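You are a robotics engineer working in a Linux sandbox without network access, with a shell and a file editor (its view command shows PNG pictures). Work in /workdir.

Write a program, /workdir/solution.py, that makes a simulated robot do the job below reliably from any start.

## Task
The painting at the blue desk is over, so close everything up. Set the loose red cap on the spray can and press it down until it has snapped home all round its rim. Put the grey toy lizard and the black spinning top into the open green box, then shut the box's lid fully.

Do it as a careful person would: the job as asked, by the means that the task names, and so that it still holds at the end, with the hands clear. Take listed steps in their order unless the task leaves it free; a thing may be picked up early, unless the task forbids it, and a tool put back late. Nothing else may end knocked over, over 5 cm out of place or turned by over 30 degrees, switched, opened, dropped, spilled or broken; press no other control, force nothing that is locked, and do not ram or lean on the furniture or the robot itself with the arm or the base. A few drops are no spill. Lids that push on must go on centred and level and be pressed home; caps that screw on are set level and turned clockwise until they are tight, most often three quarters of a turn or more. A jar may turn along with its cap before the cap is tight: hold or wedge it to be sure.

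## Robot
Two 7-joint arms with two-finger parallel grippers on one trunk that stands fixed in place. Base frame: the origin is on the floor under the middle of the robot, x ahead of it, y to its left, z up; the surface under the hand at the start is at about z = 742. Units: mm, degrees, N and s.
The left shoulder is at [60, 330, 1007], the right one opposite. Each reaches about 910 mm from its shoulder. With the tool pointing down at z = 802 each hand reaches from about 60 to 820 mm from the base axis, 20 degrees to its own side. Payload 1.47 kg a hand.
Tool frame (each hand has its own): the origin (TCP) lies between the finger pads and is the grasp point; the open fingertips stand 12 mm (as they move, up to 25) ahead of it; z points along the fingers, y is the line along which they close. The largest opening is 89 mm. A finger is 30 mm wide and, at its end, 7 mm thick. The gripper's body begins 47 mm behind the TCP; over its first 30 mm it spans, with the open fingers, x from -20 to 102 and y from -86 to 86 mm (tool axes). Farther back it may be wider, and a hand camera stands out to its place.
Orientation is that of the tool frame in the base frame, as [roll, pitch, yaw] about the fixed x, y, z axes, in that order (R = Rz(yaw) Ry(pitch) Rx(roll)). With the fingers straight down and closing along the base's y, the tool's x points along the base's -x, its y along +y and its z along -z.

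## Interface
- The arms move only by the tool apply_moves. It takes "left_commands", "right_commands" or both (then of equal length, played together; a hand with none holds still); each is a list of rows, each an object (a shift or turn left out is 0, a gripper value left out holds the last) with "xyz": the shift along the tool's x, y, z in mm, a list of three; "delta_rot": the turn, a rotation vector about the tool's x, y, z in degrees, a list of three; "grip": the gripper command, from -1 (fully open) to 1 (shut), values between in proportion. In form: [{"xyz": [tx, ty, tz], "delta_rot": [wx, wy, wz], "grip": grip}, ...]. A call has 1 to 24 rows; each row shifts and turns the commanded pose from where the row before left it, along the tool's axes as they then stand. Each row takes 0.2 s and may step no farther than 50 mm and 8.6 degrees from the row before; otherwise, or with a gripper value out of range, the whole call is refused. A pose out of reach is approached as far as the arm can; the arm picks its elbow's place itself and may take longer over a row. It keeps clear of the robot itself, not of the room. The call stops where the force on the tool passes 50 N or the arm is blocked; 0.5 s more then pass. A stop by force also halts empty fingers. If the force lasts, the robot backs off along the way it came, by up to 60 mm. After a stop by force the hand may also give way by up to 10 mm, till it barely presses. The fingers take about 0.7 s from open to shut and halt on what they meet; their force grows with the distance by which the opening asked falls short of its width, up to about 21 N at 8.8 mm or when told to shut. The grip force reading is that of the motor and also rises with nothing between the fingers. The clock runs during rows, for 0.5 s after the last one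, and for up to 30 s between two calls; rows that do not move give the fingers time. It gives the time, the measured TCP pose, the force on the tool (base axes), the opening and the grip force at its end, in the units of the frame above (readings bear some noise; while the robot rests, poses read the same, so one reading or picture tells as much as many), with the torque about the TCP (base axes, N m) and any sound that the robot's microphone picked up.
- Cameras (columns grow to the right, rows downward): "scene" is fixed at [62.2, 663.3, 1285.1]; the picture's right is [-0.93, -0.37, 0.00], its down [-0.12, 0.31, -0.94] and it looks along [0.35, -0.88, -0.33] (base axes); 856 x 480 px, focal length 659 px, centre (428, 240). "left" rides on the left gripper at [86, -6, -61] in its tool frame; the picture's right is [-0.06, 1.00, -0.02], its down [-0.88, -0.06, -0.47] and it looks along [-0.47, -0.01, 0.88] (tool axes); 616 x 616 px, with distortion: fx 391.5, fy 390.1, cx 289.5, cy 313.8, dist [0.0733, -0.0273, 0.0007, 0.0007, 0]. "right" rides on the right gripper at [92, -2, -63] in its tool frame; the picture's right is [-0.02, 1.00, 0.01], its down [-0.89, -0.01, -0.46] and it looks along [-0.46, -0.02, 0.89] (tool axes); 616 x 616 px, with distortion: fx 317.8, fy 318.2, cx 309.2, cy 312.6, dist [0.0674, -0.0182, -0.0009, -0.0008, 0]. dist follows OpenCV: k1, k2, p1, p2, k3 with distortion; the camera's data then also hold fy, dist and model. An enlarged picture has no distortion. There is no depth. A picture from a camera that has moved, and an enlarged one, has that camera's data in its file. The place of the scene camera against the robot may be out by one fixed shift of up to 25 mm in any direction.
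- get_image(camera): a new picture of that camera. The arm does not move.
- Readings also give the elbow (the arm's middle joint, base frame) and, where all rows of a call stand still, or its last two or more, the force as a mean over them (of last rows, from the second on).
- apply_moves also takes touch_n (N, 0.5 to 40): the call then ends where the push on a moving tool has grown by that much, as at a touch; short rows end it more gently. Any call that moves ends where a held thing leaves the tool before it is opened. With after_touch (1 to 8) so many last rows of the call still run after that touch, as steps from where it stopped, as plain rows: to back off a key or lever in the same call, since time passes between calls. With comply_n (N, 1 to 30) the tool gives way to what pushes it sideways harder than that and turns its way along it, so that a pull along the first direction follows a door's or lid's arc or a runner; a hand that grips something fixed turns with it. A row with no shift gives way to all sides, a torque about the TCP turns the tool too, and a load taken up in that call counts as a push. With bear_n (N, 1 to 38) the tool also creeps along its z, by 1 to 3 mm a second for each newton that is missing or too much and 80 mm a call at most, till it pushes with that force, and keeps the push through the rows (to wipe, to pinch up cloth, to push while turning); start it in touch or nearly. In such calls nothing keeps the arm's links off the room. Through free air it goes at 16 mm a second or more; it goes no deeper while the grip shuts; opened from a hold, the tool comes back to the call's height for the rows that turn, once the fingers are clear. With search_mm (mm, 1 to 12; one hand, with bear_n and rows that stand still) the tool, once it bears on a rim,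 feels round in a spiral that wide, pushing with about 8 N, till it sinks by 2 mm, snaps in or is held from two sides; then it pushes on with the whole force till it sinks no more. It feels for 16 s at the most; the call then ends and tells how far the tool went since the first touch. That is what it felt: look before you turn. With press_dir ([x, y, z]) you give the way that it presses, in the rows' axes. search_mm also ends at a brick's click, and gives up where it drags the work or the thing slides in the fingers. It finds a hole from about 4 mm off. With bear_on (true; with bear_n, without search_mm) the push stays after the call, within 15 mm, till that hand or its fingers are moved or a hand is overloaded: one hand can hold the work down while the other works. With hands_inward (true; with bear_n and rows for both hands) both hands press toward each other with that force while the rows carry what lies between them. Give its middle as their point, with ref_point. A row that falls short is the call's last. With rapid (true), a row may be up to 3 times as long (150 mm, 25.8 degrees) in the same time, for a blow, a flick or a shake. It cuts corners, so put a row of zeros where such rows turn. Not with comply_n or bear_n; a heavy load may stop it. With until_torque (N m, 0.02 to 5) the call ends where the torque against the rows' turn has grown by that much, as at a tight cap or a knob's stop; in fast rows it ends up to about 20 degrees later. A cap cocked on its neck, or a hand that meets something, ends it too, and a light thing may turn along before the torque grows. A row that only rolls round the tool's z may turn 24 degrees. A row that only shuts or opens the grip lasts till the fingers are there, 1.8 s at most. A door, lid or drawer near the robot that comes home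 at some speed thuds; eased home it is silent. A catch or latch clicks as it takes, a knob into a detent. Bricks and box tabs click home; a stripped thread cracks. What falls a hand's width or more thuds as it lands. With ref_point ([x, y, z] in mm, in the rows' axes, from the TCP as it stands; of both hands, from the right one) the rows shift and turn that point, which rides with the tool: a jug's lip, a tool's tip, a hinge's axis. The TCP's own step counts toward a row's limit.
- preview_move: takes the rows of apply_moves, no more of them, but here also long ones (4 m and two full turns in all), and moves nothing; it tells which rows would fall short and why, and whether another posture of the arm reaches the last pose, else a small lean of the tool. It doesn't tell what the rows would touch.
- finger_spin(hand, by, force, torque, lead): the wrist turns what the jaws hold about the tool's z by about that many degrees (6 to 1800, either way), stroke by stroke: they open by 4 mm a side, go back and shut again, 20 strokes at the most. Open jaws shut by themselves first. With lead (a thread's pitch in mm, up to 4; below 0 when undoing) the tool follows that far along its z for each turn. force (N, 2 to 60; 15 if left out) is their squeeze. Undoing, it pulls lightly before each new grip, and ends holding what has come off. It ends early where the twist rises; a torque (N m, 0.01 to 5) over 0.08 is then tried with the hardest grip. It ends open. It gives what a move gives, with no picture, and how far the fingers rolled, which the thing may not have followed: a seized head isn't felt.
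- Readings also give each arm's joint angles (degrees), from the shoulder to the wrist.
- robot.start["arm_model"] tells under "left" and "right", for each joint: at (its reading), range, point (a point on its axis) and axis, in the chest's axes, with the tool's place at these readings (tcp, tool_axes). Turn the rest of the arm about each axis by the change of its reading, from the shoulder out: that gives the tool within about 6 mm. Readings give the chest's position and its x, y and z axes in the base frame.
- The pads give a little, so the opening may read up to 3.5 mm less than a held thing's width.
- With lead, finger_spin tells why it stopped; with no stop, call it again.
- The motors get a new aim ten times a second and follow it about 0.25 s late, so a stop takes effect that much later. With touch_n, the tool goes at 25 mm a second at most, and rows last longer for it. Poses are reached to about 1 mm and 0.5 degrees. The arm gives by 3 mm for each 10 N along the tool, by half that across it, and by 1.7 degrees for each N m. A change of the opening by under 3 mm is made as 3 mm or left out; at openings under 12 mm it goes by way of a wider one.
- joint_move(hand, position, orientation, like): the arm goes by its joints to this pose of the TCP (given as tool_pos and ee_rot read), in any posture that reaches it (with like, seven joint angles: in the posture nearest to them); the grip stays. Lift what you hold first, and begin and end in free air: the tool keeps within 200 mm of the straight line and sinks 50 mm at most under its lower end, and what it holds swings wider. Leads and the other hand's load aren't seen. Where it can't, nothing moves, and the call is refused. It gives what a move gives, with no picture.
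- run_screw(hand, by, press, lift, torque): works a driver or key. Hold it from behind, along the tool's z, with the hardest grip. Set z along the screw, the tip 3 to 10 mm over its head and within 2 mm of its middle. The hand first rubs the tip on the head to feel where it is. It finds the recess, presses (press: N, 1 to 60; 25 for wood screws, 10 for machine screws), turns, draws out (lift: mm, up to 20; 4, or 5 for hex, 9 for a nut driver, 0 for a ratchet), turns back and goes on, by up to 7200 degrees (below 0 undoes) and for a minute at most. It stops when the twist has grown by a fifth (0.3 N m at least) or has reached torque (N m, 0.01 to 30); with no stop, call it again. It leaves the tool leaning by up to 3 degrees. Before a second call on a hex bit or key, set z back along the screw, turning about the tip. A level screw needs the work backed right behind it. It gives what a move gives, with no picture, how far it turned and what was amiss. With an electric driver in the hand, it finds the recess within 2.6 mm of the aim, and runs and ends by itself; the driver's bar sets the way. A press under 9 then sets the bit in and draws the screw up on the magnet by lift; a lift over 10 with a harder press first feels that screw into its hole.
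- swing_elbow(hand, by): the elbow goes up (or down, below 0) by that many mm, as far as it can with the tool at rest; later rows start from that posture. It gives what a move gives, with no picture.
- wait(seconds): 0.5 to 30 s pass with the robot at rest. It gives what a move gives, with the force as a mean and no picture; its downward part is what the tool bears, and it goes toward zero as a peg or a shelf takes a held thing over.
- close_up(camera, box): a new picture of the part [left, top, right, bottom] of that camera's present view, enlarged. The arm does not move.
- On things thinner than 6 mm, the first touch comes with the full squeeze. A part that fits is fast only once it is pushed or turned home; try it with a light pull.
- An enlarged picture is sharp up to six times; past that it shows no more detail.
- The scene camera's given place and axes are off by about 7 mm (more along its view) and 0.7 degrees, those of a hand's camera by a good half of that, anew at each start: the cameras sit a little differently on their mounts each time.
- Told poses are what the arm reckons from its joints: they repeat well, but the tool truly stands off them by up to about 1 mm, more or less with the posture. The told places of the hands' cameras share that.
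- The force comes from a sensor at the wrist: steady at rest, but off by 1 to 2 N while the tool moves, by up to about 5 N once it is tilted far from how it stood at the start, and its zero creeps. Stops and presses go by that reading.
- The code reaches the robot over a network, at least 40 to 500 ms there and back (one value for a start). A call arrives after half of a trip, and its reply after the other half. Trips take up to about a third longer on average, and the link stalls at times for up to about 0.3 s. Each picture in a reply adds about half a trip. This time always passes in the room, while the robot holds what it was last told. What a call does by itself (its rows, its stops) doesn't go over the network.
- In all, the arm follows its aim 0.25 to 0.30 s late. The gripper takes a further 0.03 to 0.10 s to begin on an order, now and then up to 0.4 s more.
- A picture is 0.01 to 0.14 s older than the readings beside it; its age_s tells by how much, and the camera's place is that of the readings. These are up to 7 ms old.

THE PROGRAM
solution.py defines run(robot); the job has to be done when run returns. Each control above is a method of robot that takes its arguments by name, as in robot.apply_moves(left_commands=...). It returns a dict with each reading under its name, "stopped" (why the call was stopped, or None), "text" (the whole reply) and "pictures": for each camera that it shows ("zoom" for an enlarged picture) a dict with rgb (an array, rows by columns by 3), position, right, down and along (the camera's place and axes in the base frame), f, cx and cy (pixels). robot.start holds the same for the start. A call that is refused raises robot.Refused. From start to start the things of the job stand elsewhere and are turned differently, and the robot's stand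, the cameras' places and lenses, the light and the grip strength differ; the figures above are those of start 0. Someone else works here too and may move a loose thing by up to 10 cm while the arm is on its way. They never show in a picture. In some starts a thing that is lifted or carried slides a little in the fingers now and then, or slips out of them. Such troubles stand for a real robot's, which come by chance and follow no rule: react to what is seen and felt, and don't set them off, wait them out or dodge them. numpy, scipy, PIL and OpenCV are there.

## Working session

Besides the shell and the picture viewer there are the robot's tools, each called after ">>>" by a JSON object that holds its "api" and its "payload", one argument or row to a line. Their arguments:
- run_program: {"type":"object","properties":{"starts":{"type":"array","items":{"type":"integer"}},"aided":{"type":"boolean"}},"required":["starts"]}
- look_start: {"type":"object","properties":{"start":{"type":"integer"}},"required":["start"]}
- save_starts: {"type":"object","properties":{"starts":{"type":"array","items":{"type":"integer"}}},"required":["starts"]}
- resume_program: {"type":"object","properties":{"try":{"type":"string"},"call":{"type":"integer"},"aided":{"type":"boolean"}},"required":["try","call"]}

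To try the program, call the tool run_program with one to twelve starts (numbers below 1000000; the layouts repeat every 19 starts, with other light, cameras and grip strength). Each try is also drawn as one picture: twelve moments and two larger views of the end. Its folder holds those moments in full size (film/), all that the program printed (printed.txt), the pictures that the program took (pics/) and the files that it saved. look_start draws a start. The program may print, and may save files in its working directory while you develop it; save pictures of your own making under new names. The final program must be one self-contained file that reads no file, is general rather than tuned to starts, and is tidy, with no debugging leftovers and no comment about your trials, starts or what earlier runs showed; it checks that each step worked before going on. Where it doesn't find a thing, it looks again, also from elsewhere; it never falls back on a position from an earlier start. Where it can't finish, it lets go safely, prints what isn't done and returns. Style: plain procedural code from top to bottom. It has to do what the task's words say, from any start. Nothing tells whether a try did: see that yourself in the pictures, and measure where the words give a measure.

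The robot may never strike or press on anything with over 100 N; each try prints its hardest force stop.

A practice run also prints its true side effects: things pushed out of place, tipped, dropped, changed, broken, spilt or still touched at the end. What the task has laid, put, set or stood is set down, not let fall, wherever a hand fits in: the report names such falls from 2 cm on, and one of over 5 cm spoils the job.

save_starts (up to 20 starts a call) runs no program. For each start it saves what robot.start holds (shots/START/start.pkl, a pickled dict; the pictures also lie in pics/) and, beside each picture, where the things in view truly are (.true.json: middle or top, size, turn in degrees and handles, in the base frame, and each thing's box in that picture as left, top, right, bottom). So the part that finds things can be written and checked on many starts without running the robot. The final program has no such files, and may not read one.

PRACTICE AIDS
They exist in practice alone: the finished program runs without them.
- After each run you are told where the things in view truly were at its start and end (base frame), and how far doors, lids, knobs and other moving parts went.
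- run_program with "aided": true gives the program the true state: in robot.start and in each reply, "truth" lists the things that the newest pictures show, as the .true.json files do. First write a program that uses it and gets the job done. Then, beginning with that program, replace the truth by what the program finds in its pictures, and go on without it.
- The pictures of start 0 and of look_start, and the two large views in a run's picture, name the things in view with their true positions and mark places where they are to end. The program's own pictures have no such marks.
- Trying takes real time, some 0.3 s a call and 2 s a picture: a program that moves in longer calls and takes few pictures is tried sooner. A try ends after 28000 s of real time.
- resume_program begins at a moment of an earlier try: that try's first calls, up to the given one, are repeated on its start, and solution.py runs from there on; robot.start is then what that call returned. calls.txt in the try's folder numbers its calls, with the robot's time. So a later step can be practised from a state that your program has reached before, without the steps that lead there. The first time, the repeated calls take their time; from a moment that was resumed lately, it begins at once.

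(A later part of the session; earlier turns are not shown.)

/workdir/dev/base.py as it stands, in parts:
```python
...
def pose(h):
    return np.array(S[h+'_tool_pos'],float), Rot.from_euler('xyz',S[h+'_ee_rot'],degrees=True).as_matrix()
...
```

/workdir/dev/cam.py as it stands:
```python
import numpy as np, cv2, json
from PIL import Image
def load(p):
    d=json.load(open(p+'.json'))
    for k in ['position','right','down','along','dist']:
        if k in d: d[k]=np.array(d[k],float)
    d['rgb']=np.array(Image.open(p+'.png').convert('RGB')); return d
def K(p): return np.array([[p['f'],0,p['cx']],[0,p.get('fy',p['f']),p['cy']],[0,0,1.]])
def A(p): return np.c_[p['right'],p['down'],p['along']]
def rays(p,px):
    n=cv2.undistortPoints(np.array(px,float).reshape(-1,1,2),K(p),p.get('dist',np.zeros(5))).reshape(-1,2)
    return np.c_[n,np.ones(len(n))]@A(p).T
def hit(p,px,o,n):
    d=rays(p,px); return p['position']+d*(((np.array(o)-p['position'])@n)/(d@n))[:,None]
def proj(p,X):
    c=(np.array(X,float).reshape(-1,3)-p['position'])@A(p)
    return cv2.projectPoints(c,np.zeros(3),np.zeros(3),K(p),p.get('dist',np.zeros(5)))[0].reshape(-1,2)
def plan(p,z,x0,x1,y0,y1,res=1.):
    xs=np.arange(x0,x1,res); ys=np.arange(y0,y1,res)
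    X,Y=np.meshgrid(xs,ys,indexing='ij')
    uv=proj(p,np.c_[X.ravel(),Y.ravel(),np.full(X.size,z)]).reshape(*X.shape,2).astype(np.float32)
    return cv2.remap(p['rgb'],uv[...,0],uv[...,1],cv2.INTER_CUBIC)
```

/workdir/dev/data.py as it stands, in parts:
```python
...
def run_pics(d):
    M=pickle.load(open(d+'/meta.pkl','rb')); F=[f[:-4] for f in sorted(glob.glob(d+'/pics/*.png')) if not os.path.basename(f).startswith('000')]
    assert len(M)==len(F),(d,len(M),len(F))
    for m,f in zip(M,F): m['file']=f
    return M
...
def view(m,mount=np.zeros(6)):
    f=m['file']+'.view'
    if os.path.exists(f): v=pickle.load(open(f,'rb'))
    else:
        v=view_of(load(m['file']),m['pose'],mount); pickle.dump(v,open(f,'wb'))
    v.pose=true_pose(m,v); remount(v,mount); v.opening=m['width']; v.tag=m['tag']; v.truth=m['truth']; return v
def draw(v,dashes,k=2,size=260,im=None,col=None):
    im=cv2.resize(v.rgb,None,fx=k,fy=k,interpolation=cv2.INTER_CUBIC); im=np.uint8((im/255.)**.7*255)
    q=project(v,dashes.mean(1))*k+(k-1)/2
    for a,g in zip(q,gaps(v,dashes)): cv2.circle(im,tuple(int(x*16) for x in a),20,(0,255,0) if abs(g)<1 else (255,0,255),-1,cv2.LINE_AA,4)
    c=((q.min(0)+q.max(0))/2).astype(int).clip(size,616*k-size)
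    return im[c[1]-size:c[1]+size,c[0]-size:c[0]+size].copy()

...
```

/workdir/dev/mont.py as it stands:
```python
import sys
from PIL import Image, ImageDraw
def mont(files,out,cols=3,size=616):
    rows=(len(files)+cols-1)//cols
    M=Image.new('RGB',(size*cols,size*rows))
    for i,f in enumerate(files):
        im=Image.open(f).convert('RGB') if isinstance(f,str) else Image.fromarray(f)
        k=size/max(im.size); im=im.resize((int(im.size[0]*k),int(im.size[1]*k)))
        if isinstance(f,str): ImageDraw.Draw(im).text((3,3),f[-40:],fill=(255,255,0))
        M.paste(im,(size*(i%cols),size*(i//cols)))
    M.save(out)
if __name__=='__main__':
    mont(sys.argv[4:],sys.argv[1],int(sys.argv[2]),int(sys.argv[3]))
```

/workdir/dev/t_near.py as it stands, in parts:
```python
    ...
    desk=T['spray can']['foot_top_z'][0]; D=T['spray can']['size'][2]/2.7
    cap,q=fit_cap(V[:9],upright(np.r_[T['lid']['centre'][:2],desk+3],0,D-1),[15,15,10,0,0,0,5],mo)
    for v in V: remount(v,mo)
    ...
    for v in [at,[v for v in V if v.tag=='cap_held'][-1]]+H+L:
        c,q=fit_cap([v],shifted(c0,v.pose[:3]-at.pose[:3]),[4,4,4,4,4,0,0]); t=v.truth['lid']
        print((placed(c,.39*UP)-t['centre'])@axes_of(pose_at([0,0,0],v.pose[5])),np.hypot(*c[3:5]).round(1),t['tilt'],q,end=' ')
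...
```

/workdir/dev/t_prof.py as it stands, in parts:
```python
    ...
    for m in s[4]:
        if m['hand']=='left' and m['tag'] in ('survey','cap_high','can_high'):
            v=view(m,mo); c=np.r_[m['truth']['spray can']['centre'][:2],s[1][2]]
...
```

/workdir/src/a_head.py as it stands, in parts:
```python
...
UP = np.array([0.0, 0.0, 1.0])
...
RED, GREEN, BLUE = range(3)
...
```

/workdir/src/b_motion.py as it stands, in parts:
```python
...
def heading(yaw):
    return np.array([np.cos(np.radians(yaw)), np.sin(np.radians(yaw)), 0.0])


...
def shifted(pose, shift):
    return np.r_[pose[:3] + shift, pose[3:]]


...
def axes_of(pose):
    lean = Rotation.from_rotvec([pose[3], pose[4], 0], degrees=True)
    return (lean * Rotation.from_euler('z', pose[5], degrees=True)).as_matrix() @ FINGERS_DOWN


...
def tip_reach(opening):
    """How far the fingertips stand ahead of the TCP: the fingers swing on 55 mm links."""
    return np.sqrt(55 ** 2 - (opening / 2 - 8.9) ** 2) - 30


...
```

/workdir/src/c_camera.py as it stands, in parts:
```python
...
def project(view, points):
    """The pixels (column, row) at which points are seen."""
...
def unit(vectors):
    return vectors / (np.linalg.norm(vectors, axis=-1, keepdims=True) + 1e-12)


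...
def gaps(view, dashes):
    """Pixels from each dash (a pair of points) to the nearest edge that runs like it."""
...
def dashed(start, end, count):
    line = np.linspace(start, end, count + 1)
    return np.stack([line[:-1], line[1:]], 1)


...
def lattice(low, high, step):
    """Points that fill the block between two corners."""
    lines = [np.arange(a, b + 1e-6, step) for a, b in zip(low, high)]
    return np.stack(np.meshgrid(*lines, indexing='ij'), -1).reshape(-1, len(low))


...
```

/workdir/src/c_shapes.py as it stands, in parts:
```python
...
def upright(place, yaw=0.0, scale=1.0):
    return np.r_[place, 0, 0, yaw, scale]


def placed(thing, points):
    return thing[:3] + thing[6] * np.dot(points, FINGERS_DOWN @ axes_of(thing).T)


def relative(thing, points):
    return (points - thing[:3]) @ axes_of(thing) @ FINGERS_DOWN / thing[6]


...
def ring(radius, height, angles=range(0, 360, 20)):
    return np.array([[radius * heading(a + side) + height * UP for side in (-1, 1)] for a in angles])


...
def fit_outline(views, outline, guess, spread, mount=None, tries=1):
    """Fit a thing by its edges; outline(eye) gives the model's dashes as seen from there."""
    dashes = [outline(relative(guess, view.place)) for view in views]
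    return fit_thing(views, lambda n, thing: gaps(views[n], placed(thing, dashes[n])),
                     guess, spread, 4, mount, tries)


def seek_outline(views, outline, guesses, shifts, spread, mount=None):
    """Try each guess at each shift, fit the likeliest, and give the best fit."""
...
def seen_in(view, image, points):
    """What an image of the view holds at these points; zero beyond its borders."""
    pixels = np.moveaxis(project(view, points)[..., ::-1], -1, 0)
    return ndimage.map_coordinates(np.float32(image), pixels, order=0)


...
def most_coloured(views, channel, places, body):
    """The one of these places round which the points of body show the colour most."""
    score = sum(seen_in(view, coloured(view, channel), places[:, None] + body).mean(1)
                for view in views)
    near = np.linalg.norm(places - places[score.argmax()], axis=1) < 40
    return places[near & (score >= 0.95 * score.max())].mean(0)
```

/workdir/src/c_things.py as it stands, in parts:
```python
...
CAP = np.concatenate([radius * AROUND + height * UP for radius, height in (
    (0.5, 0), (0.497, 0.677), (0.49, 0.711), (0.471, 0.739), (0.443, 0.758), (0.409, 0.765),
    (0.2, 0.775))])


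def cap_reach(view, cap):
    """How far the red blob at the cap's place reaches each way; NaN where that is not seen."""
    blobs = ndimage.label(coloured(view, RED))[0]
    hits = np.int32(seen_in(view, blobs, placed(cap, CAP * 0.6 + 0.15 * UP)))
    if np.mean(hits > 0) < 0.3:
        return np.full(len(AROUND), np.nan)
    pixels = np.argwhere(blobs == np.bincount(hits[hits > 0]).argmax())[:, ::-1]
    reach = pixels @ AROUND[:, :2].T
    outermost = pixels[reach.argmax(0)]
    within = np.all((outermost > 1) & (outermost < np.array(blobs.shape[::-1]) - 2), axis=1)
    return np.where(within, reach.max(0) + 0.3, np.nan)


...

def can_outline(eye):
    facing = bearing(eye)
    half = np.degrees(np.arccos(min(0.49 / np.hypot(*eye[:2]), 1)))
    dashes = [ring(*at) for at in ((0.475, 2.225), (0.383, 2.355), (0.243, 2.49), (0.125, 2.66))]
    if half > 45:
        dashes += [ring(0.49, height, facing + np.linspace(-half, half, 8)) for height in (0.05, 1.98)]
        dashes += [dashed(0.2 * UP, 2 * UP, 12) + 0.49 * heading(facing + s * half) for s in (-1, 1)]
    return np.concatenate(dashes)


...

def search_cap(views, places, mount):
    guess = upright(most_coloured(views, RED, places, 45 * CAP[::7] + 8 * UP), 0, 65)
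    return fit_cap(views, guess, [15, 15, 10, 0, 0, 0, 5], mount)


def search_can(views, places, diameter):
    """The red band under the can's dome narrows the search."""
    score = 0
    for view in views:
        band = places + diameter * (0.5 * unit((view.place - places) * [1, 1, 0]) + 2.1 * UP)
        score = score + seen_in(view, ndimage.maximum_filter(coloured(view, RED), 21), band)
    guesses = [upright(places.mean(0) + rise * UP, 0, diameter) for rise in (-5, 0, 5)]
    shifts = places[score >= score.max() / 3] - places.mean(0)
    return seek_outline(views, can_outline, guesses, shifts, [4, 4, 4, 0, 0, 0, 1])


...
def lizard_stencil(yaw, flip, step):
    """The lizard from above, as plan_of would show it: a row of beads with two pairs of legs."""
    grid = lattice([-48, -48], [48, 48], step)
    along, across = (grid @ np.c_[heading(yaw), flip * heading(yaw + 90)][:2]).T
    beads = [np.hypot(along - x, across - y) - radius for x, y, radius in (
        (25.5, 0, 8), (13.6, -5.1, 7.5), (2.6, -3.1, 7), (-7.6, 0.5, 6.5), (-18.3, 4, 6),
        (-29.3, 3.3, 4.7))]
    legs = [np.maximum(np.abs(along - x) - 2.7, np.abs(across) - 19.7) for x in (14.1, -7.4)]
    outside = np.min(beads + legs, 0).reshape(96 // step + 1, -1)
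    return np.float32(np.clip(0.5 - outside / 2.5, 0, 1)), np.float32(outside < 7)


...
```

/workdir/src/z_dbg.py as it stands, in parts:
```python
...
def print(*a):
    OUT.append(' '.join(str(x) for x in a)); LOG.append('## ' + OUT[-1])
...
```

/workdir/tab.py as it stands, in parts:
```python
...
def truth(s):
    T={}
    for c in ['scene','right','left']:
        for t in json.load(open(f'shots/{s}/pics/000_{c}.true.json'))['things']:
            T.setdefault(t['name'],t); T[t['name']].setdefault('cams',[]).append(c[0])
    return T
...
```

View /workdir/v/a.png

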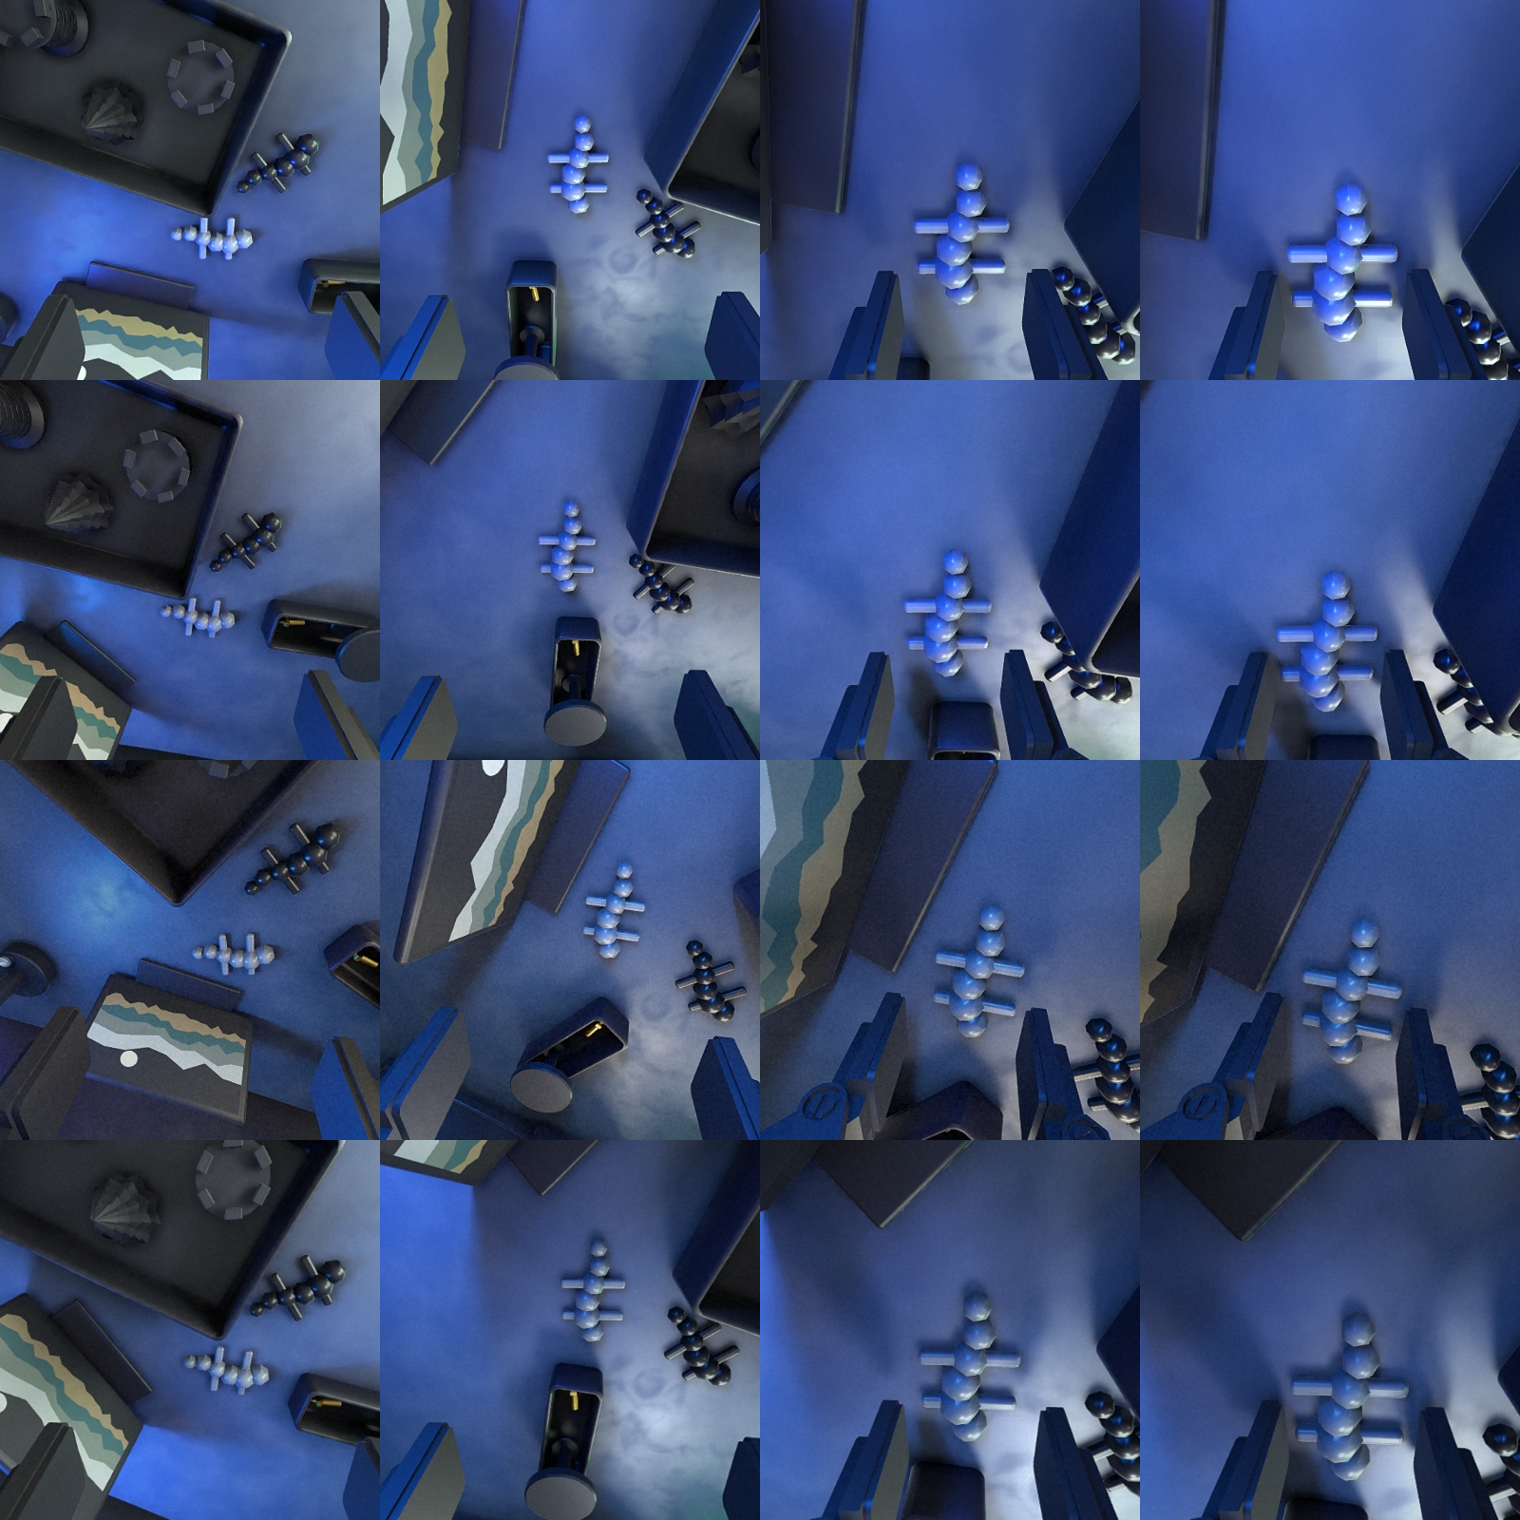

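```bash
cd /workdir; cp src/c_things.py dev/old_things.py; python - <<'E'
s=open('src/c_things.py').read()
i=s.index('def can_outline(')
s=s[:i]+'''def cap_outline(eye):
    rays = CAP - eye
    ahead, *sideways = np.linalg.svd(rays.mean(0)[None])[2]
    flat = rays @ np.transpose(sideways) / (rays @ ahead)[:, None] * np.linalg.norm(eye)
    hull = cv2.convexHull(np.float32(flat), returnPoints=False)[:, 0]
    return np.concatenate([dashed(CAP[a], CAP[b], int(12 * np.linalg.norm(flat[a] - flat[b]) + 0.7))
                           for a, b in zip(hull, np.roll(hull, 1))])


def lizard_outline(eye):
    """Its beads are flattened balls; its x points to the head."""
    flatten = np.array([1, 1, FL[0]])
    sideways = np.linalg.svd([eye / flatten])[2][1:]
    dashes = [centre / flatten + ring(radius, 0, range(0, 360, 24))[..., :2] @ sideways
              for *centre, radius in BEADS]
    flank = FL[2] * unit(np.cross(eye, [0, 1, 0]))
    dashes += [(dashed((x, -19, FL[1]), (x, 19, FL[1]), 12) + side * flank) / flatten
               for x, side in product(LEGS, (-1, 1))]
    dashes = np.concatenate(dashes)
    apart = np.linalg.norm((dashes[:, :1] - BEADS[:, :3] / flatten) @ sideways.T, axis=2)
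    return dashes[np.all(apart > BEADS[:, 3] - 0.1, axis=1)] * flatten


'''+s[i:]
s=s.replace('''def cap_reach''','''BEADS = np.array([(25.5, 0, 0, 8), (13.6, -5.1, 0, 7.5), (2.6, -3.1, 0, 7), (-7.6, 0.5, 0, 6.5), (-18.3, 4, 0, 6), (-29.3, 3.3, 0, 4.7)])
LEGS = np.array([14.1, -7.4])
FL = np.array([.7, -1.5, 2.7])


def cap_reach''')
open('src/c_things.py','w').write(s)
E
cd dev; export OMP_NUM_THREADS=1; cat > t_liz2.py <<'E'
from data import *
MJ=pickle.load(open('mounts_joint.pkl','rb')); S=[]
for d in sorted(glob.glob('/workdir/runs/015_*')):
    V=[view(m,MJ[d,'right']) for m in run_pics(d) if m['hand']=='right']
    W=[[v for v in V if v.tag=='grey_'+tag][-1] for tag in ('front','hover','low','at')]; t=W[-1].truth['grey']
    S.append([W,upright(np.r_[t['centre'][:2],t['foot_top_z'][0]+5],t['yaw']+180)]); S[-1].append(S[-1][1].copy())
def bead(eye,b,f):
    fl=np.array([1,1,f]); sw=np.linalg.svd([eye/fl])[2][1:]; return b[:3]+ring(b[3],0,range(0,360,15))[...,:2]@sw*fl
def leg(eye,p):
    fk=p[2]*unit(np.cross(eye,[0,1,0])); return np.concatenate([dashed((p[0]+p[3]*s*.5,s*10,p[1]),(p[0]+p[3]*s,s*19,p[1]),4)+k*fk for s in (-1,1) for k in (-1,1)])
for it in range(3):
    for s in S: s[1],q=fit_outline(s[0],lizard_outline,s[1],[2,2,0,0,0,1,0],None,3)
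    P=[(v,s[1],relative(s[1],v.place)) for s in S for v in s[0]]; fs=[]
    for b in BEADS:
        x=fit(lambda x:np.concatenate([gaps(v,placed(t,bead(e,x,x[4]))) for v,t,e in P]),np.r_[b,FL[0]],np.array([1,1,1,1,.1 if it<2 else 0]),4); b[:]=x[:4]; fs.append(x[4])
    FL[0]=np.median(fs); L=[fit(lambda x:np.concatenate([gaps(v,placed(t,leg(e,x))) for v,t,e in P]),np.r_[l,FL[1:],0],np.ones(4),4) for l in LEGS]
    LEGS[:]=[l[0] for l in L]; FL[1:]=np.mean(L,0)[1:3]
print(BEADS.round(1).tolist(),L,FL*10)
ims=[]
for W,t,t0 in S:
    l,q=fit_outline(W,lizard_outline,t,[2,2,0,0,0,3,0]); print(relative(t0,l[:3]),round(l[5]-t0[5],1),q,'off:',[fit_outline([v],lizard_outline,shifted(t,placed(t,[15,12,0])-t[:3]),[2,2,0,0,0,3,0],None,4)[1].round(2).item() for v in W])
    if len(ims)<4: ims.append(draw(W[len(ims)],placed(l,lizard_outline(relative(l,W[len(ims)].place))),3,250))
mont(ims,'/workdir/v/a.png',4,400)
E
python t_liz2.py
sed -e 's/fit_cap(\(V\[:9\]\|W\),/fit_outline(\1,cap_outline,/' -e 's/fit_cap(\[v\],shifted(c0,v.pose\[:3\]-at.pose\[:3\]),\[4,4,4,4,4,0,0\])/seek_outline([v],cap_outline,[shifted(c0,v.pose[:3]-at.pose[:3])],lattice([-8,-8,-8],[8,8,8],1),[2,2,2,2,2,0,0])/' -e 's/desk+3\],0,D-1),\[15,15,10,0,0,0,5\],mo/desk],0,D-1),[2,2,2,0,0,0,2],mo,4/' t_near.py > t_near2.py; python t_near2.py
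```

```text
[[25.6, -0.5, -1.9, 7.8], [13.6, -3.9, 0.6, 8.0], [3.3, -3.5, -0.7, 7.3], [-7.1, 0.7, -1.3, 6.2], [-17.7, 3.9, -2.6, 5.8], [-28.8, 3.0, -3.4, 5.2]] [array([15.3, -1.9,  2.1,  0.2]), array([-6.7, -1.8,  2.2,  0.2])] [  9.2 -18.1  21.7]
[-0.6  0.5  0. ] 0.2 [0.7 0.9 0.7 0.9] off: [0.29, 0.24, 0.29, 0.25]
[0.6 0.3 0. ] 0.3 [0.7 0.7 0.7 0.7] off: [0.26, 0.26, 0.17, 0.15]
[-2.5 -0.1  0. ] 0.1 [0.8 0.8 0.8 0.8] off: [0.25, 0.21, 0.24, 0.27]
[0.2 0.1 0. ] 0.3 [0.6 0.8 0.8 0.8] off: [0.2, 0.22, 0.25, 0.19]
[-0.5 -0.4  0. ] 0.1 [0.7 0.8 0.8 0.8] off: [0.26, 0.13, 0.23, 0.22]
[1.1 0.2 0. ] 0.9 [0.7 0.8 0.8 0.7] off: [0.34, 0.25, 0.14, 0.21]
[ 0.8 -1.3  0. ] 1.1 [0.6 0.7 0.8 0.7] off: [0.21, 0.23, 0.19, 0.21]
[ 0.8 -0.4  0. ] 1.0 [0.8 0.9 0.8 0.8] off: [0.27, 0.27, 0.2, 0.28]
_start0 can [-0.5  0.6  1.7 -0.2] [-0.6  0.4] [0.5] [0.8 0.7] [0.5] [0.8 0.8] [0.4 0.5] 
   held [-0.5  1.1  1.7] 2.1 0 [0.8] [-1.6  0.   2.1] 2.1 1 [0.7] [-0.1 -0.3  1.5] 0.8 1 [0.6] [-1.2  0.2  1.4] 0.1 1 [0.6] 
   capped [ 0.6 -0.9  0.6] [1.] [ 0.5 -1.2  0.1] [0.9 0.6] 
_start1 can [ 0.4  0.8  0.9 -0.1] [0.5 0.8] [0.8] [0.3 0.1] [0.4] [0.5 0.5] [0.7 0.4] 
   held [ 0.5 -0.5 -0.7] 1.2 0 [0.8] [ 0.9  0.6 -0.2] 1.3 0 [0.8] [ 0.1 -0.2 -0.7] 0.4 0 [0.9] [ 0.3  0.1 -0. ] 1.0 0 [0.8] 
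   capped [-1.5 -0.9 -0.1] [0.8] [-0.5  0.4  1.3] [0.2 0. ] 
start10 can [ 0.6  0.2  0.8 -0.1] [ 0.8 -0.1] [0.8] [0.6 0.2] [0.5] [0.7 0. ] [0.8 0.5] 
   held [-1.5  0.3 -0. ] 2.1 0 [0.9] [ 0.  -0.2  0.2] 2.0 1 [0.9] [-0.4 -0.7 -0.6] 1.3 0 [0.9] [-1.4  0.3 -0.5] 1.2 1 [1.] 
   capped [ 0.1 -0.8 -0.5] [0.9] [ 0.3 -0.9  0.1] [1.  0.8] 
start11 can [0.5 0.5 1.  0. ] [1.1 0. ] [0.7] [0.9 0.2] [0.5] [1.1 0. ] [0.7 0.5] 
   held [-0.9  0.3  0. ] 1.5 0 [0.8] [-0.3  0.1 -0.2] 0.8 0 [0.9] [ 0.2 -1.1  0.1] 0.3 0 [0.8] [-0.2 -0.7  0.7] 0.5 0 [0.9] 
   capped [-1.5 -1.5 -0.1] [0.9] [-2.  -0.8  1.3] [0.7 0.8] 
start14 can [ 0.3 -0.6  1.  -0.5] [ 1.1 -0.1] [0.7] [ 1.6 -0.2] [0.5] [ 1.1 -0.1] [0.7 0.5] 
   held [ 0.2 -0.1 -0.1] 0.8 0 [0.8] [ 1.1 -0.  -0.3] 0.8 0 [0.8] [ 0.7 -1.1 -0.1] 1.0 1 [0.9] [ 0.4 -1.2 -0.2] 0.7 0 [0.9] 
   capped [ 0.2 -0.7 -0.7] [0.8] [ 0.5 -1.1 -0.9] [0.8 0.7] 
_start4 can [ 0.4  0.2  1.7 -0.5] [ 0.5 -0.4] [0.8] [ 0.6 -0.6] [0.5] [ 0.6 -0.6] [0.8 0.5] 
   held [ 0.  -0.7  0.2] 1.2 0 [0.9] [ 0.3 -0.7 -0.5] 0.9 0 [0.9] [ 0.9 -0.  -0.3] 1.4 0 [0.8] [-0.4  0.3 -1.1] 0.6 1 [0.9] 
   capped [-0.1 -1.1  0.5] [1.] [ 0.5 -0.8  0.1] [0.7 0.3] 
_start5 can [ 0.1  1.   1.9 -0.5] [0.8 1.4] [0.3] [0.6 1. ] [0.5] [0.7 1.1] [0.4 0.4] 
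   held [-1.  -0.6  2.3] 2.9 0 [0.8] [ 1.   0.2 -0.8] 0.7 0 [0.9] [ 0.4  0.  -0.5] 1.0 1 [0.9] [-0.  -0.2 -0.6] 1.0 1 [0.8] 
   capped [ 0.1 -0.5 -0.1] [0.8] [0.5 0.  0.3] [1.  0.9] 
_start6 can [ 0.3 -0.3  2.1 -0.5] [ 0.5 -0.3] [0.8] [ 0.  -0.8] [0.4] [ 0.2 -0.7] [0.8 0.4] 
   held [ 0.2 -0.6 -0.5] 0.8 0 [0.8] [ 0.4 -1.  -0.7] 1.4 0 [0.8] [-0.1 -0.9 -0.4] 1.4 0 [0.9] [ 0.1 -0.4  0.1] 1.1 0 [0.8] 
   capped [0.  0.3 0.8] [1.] [ 0.9 -0.1 -0.2] [0.9 0.9] 
```

View /workdir/v/a.png

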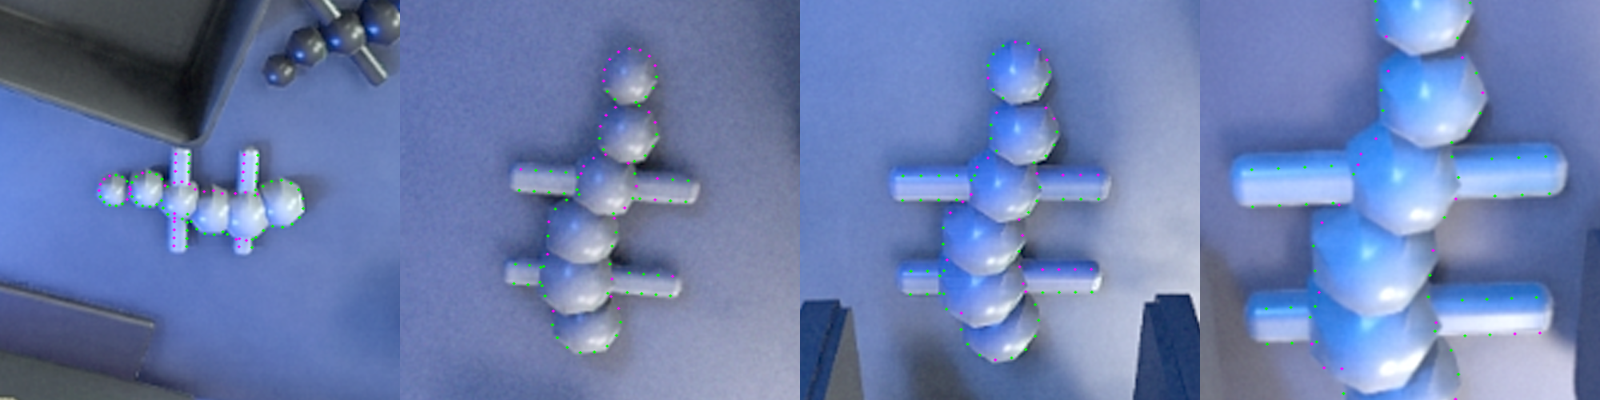

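```bash
cd /workdir; python - <<'E'
s=open('src/c_things.py').read()
i=s.index('BEADS ='); j=s.index('def cap_outline')
s=s[:i]+'''BEADS = np.array([(25.6, -0.5, -2.2, 7.8), (13.6, -3.9, 0.2, 7.9), (3.3, -3.5, -1, 7.3),
                  (-7.1, 0.7, -1.5, 6.2), (-17.7, 3.9, -2.8, 5.8), (-28.8, 3, -3.6, 5.2)])
LEGS = (14.9, -7.1)


'''+s[j:]
i=s.index('def lizard_outline'); j=s.index('def can_outline')
s=s[:i]+'''def lizard_outline(eye):
    """The lizard is a row of beads with two rods for legs; its x points to the head."""
    sideways = np.linalg.svd([eye])[2][1:]
    flank = 2.6 * unit(np.cross(eye, [0, 1, 0]))
    dashes = np.concatenate(
        [centre + ring(radius, 0, range(0, 360, 24))[..., :2] @ sideways for *centre, radius in BEADS]
        + [dashed((x, -19, -2), (x, 19, -2), 12) + side * flank for x in LEGS for side in (-1, 1)])
    apart = np.linalg.norm((dashes[:, :1] - BEADS[:, :3]) @ sideways.T, axis=2)
    return dashes[np.all(apart > BEADS[:, 3] - 0.1, axis=1)]


'''+s[j:]
i=s.index('def search_cap'); j=s.index('def search_can')
s=s[:i]+'''def search_cap(views, places, mount):
    place = most_coloured(views, RED, places, 45 * CAP[::7] + 8 * UP)
    guesses = [upright(place, 0, diameter) for diameter in (60, 64, 68, 72)]
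    shifts = lattice([-15, -15, -18], [15, 15, 18], 3)
    return seek_outline(views, cap_outline, guesses, shifts, [3, 3, 4, 0, 0, 0, 3], mount)


'''+s[j:]
i=s.index('    beads = [np.hypot'); j=s.index('    outside = np.min(')
s=s[:i]+'''    beads = [np.hypot(along - x, across - y) - radius for x, y, _, radius in BEADS]
    legs = [np.maximum(np.abs(along - x) - 2.7, np.abs(across) - 19.7) for x in LEGS]
'''+s[j:]
s=s.replace("(0.5, 0), (0.497, 0.677), (0.49, 0.711), (0.471, 0.739), (0.443, 0.758), (0.409, 0.765),\n    (0.2, 0.775))","(0.495, 0), (0.487, 0.69), (0.481, 0.72), (0.464, 0.746), (0.438, 0.764), (0.407, 0.77),\n    (0.2, 0.78))")
s+='''

def bare_desk(view):
    """Where the picture shows the blue desk, leaving out the hand's own fingers."""
    red, green, blue = cv2.split(cv2.GaussianBlur(np.float32(view.rgb), (0, 0), 1.5))
    bare = (blue > 1.12 * red + 4) & (blue > 1.08 * green + 2) & (blue - green > 0.6 * (green - red))
    bare &= green > 0.4 * np.median(np.r_[green[bare], 60])
    tips = [(15, 0, tip_reach(view.opening) + 4), (-15, 3 - view.opening / 2, 12),
            (-15, view.opening / 2 - 3, 12), (0, 0, -35)]
    (_, high), (left, _), (right, _), (_, low) = np.int32(
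        project(view, view.pose[:3] + tips @ axes_of(view.pose).T))
    bare[high:, :left] = bare[high:, right:] = bare[low:] = False
    return cv2.morphologyEx(np.uint8(bare), cv2.MORPH_OPEN, np.ones((5, 5), np.uint8))


def clutter(views, place, desk):
    """Points round a place that may be taken up: no view looks through them onto the bare desk."""
    points = lattice([-160, -160, 6], [160, 160, 200], 5) + [*place[:2], desk]
    for view in views:
        points = points[seen_in(view, bare_desk(view), points) == 0]
    return points
'''
open('src/c_things.py','w').write(s)
E
cd dev; export OMP_NUM_THREADS=1; cat > t_free.py <<'E'
from data import *
MJ=pickle.load(open('mounts_joint.pkl','rb')); ims=[]
for hand,name,tags in (('left','lid',('survey','cap_high')),('right','grey',('toys','grey_front','grey_hover'))):
  for d in sorted(glob.glob('/workdir/runs/015_*')):
    M=[m for m in run_pics(d) if m['hand']==hand and m['tag'] in tags][:7 if hand=='left' else 5]
    V=[view(m,MJ[d,hand]) for m in M]; t=V[-1].truth[name]; c=np.array(t['centre']); desk=t['foot_top_z'][0]
    P=clutter(V,c,desk); H=np.zeros((65,65)); ij=np.round((P[:,:2]-c[:2]+160)/5).astype(int); np.maximum.at(H,tuple(ij.T),P[:,2]-desk)
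    im=cv2.resize(cv2.applyColorMap(np.uint8(H*1.27),cv2.COLORMAP_TURBO)[...,::-1],(325,325),interpolation=0); cv2.putText(im,d[-7:],(5,15),0,.5,(255,255,255))
    v=V[-1 if hand=='left' else -2]; p=v.rgb.copy(); p[bare_desk(v)>0]//=np.uint8([1,1,255]); ims+=[im,p]
mont(ims,'/workdir/v/a.png',8,230)
E
python t_free.py
```

```text
(no output)
```

View /workdir/v/a.png

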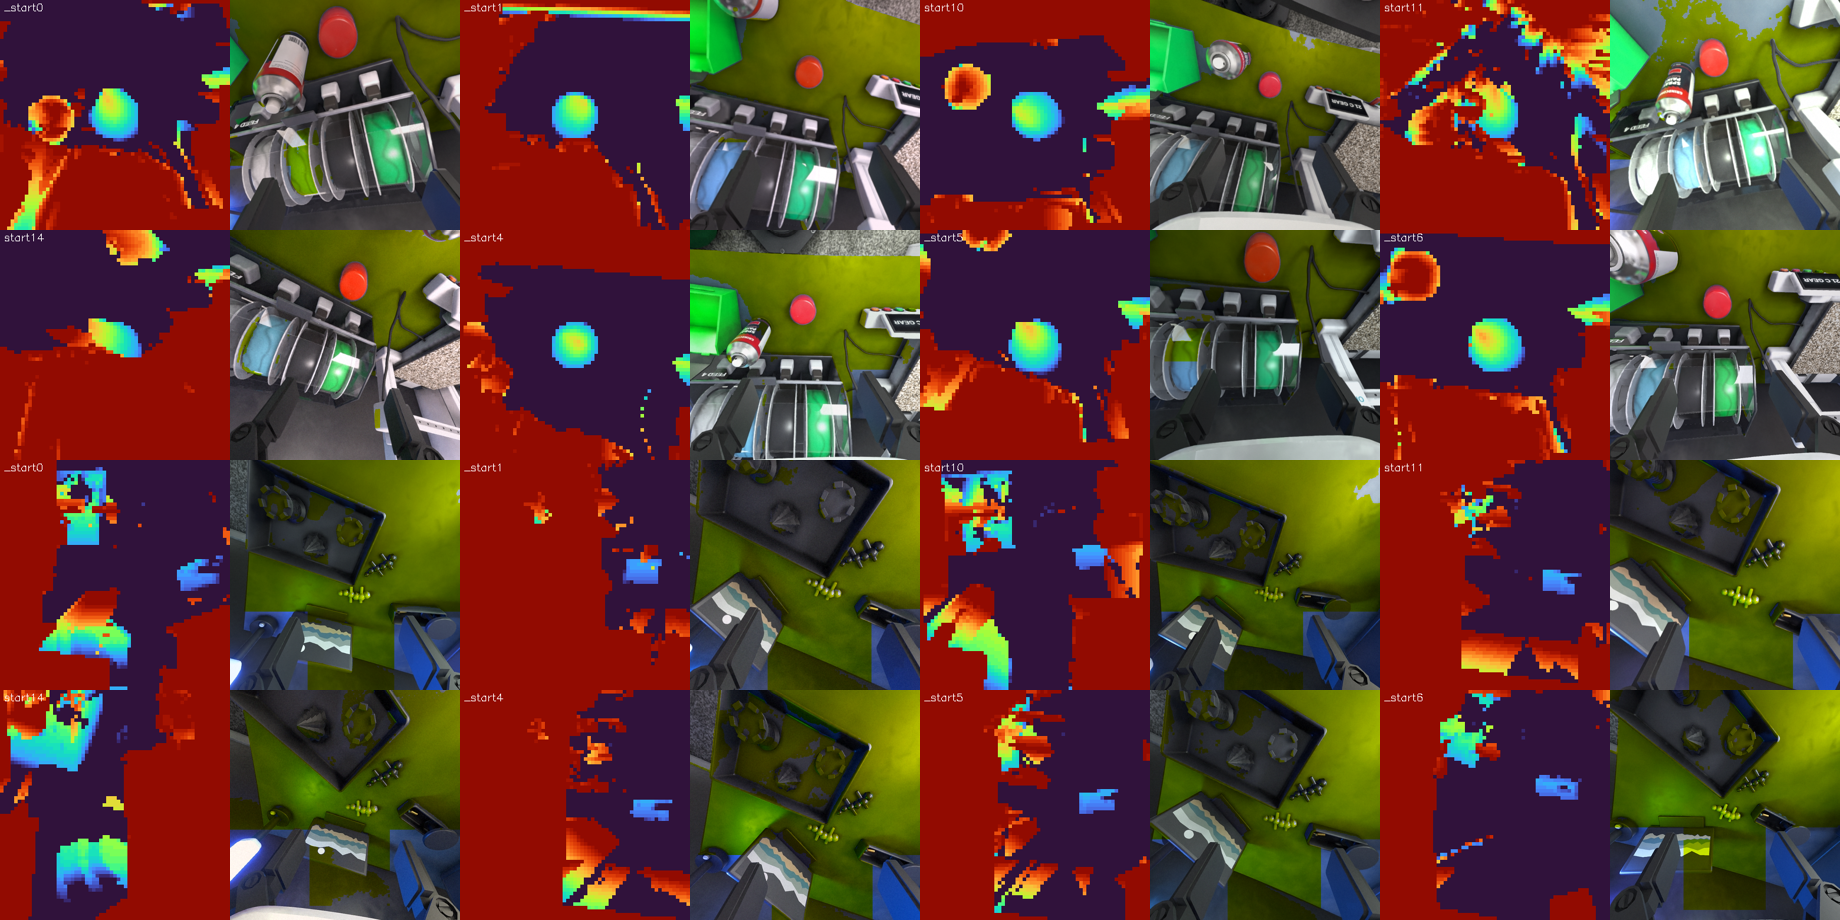

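```bash
cd /workdir/dev; export OMP_NUM_THREADS=1; cat > t_null.py <<'E'
from data import *
MJ=pickle.load(open('mounts_joint.pkl','rb')); R={}; rng=np.random.default_rng(1)
def thing(n,T):
    if n=='can': t=T['spray can']; return can_outline,upright(np.r_[t['centre'][:2],t['foot_top_z'][0]],0,t['size'][2]/2.7)
    if n=='cap': t=T['lid']; return cap_outline,upright(np.r_[t['centre'][:2],t['foot_top_z'][0]],0,T['spray can']['size'][2]/2.7)
    if n=='box': b=T['green parts box inside']; return box_outline,upright(np.r_[b['top'][:2],T['green parts box']['foot_top_z'][0]],b['yaw']+90,T['green parts box']['size'][0]/158)
    if n=='top': t=T['spinning top']; return top_outline,upright(np.r_[t['centre'][:2],t['foot_top_z'][1]-3.75])
    if n=='liz': t=T['grey']; return lizard_outline,upright(np.r_[t['centre'][:2],t['foot_top_z'][0]+5],t['yaw']+180)
if __name__=='__main__':
  for d in sorted(glob.glob('/workdir/runs/015_*')):
    M=run_pics(d)
    for n,tags in (('can',('cap_high','can_high','can_low')),('cap',('cap_high','cap_low','cap_at')),('box',('box_side','box_front','inside','lid_shut')),('top',('spinning top_hover','spinning top_low','spinning top_at')),('liz',('grey_hover','grey_low','grey_at'))):
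        for tag in tags:
          for m in [m for m in M if m['tag']==tag][:1]:
            v=view(m,MJ[d,m['hand']]); o,t=thing(n,v.truth); sp=[2,2,1,0,0,0,0]
            r=R.setdefault((n,tag),[[],[]]); r[0].append(fit_outline([v],o,t,sp)[1][0])
            r[1]+=[fit_outline([v],o,shifted(t,heading(rng.uniform(0,360))*rng.uniform(25,90)),sp)[1][0] for _ in range(12)]
  for k,(a,b) in R.items(): print(k,np.int32(np.sort(a)*100),np.int32(np.percentile(b,[50,90,100])*100))
E
python t_null.py; python - <<'E'
from data import *
T=run_pics('/workdir/runs/015_start14')[-1]['truth']
for n,t in T.items():
    if 'centre' in t and t['centre'][2]>735 and t['centre'][1]<420: print(n,np.int32(t['centre']),np.int32(t['size']),t['yaw'],t['tilt'],end=' | ')
E
```

```text
('can', 'cap_high') [ 0  8 22 35 63 67 72 73] [ 5 17 27]
('can', 'can_high') [33 47 68 68 72 80 81 81] [ 9 17 26]
('can', 'can_low') [42 43 43 44 46 46 48 50] [10 19 33]
('cap', 'cap_high') [ 95 100 100 100 100 100 100 100] [ 4 17 23]
('cap', 'cap_low') [ 98  98 100 100 100 100 100 100] [ 5 16 25]
('cap', 'cap_at') [ 72  95  96  96  96  98 100 100] [ 7 19 29]
('box', 'box_side') [38 40 45 48 51 58 72 72] [ 7 14 27]
('box', 'box_front') [62 64 68 70 71 72 74 81] [10 21 36]
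('box', 'inside') [74 75 77 78 81 81 82 87] [12 24 40]
('box', 'lid_shut') [80 82 83 84 85 86 86 88] [10 21 33]
('top', 'spinning top_hover') [73 75 80 80 80 80 82 94] [ 8 16 22]
('top', 'spinning top_low') [66 70 70 70 70 70 77 78] [10 20 27]
('top', 'spinning top_at') [53 61 65 67 70 70 74 75] [11 18 22]
('liz', 'grey_hover') [70 72 80 81 87 87 90 92] [ 8 18 28]
('liz', 'grey_low') [50 55 58 65 70 71 73 73] [ 9 18 30]
('liz', 'grey_at') [53 54 55 56 61 63 63 69] [ 8 20 28]
spray can [374 218 830] [ 61  61 166] -69.0 0 | spinning top [463 -86 773] [50 50 45] -78.0 0 | Traceback (most recent call last):
  File "<stdin>", line 4, in <module>
KeyError: 'size'
```

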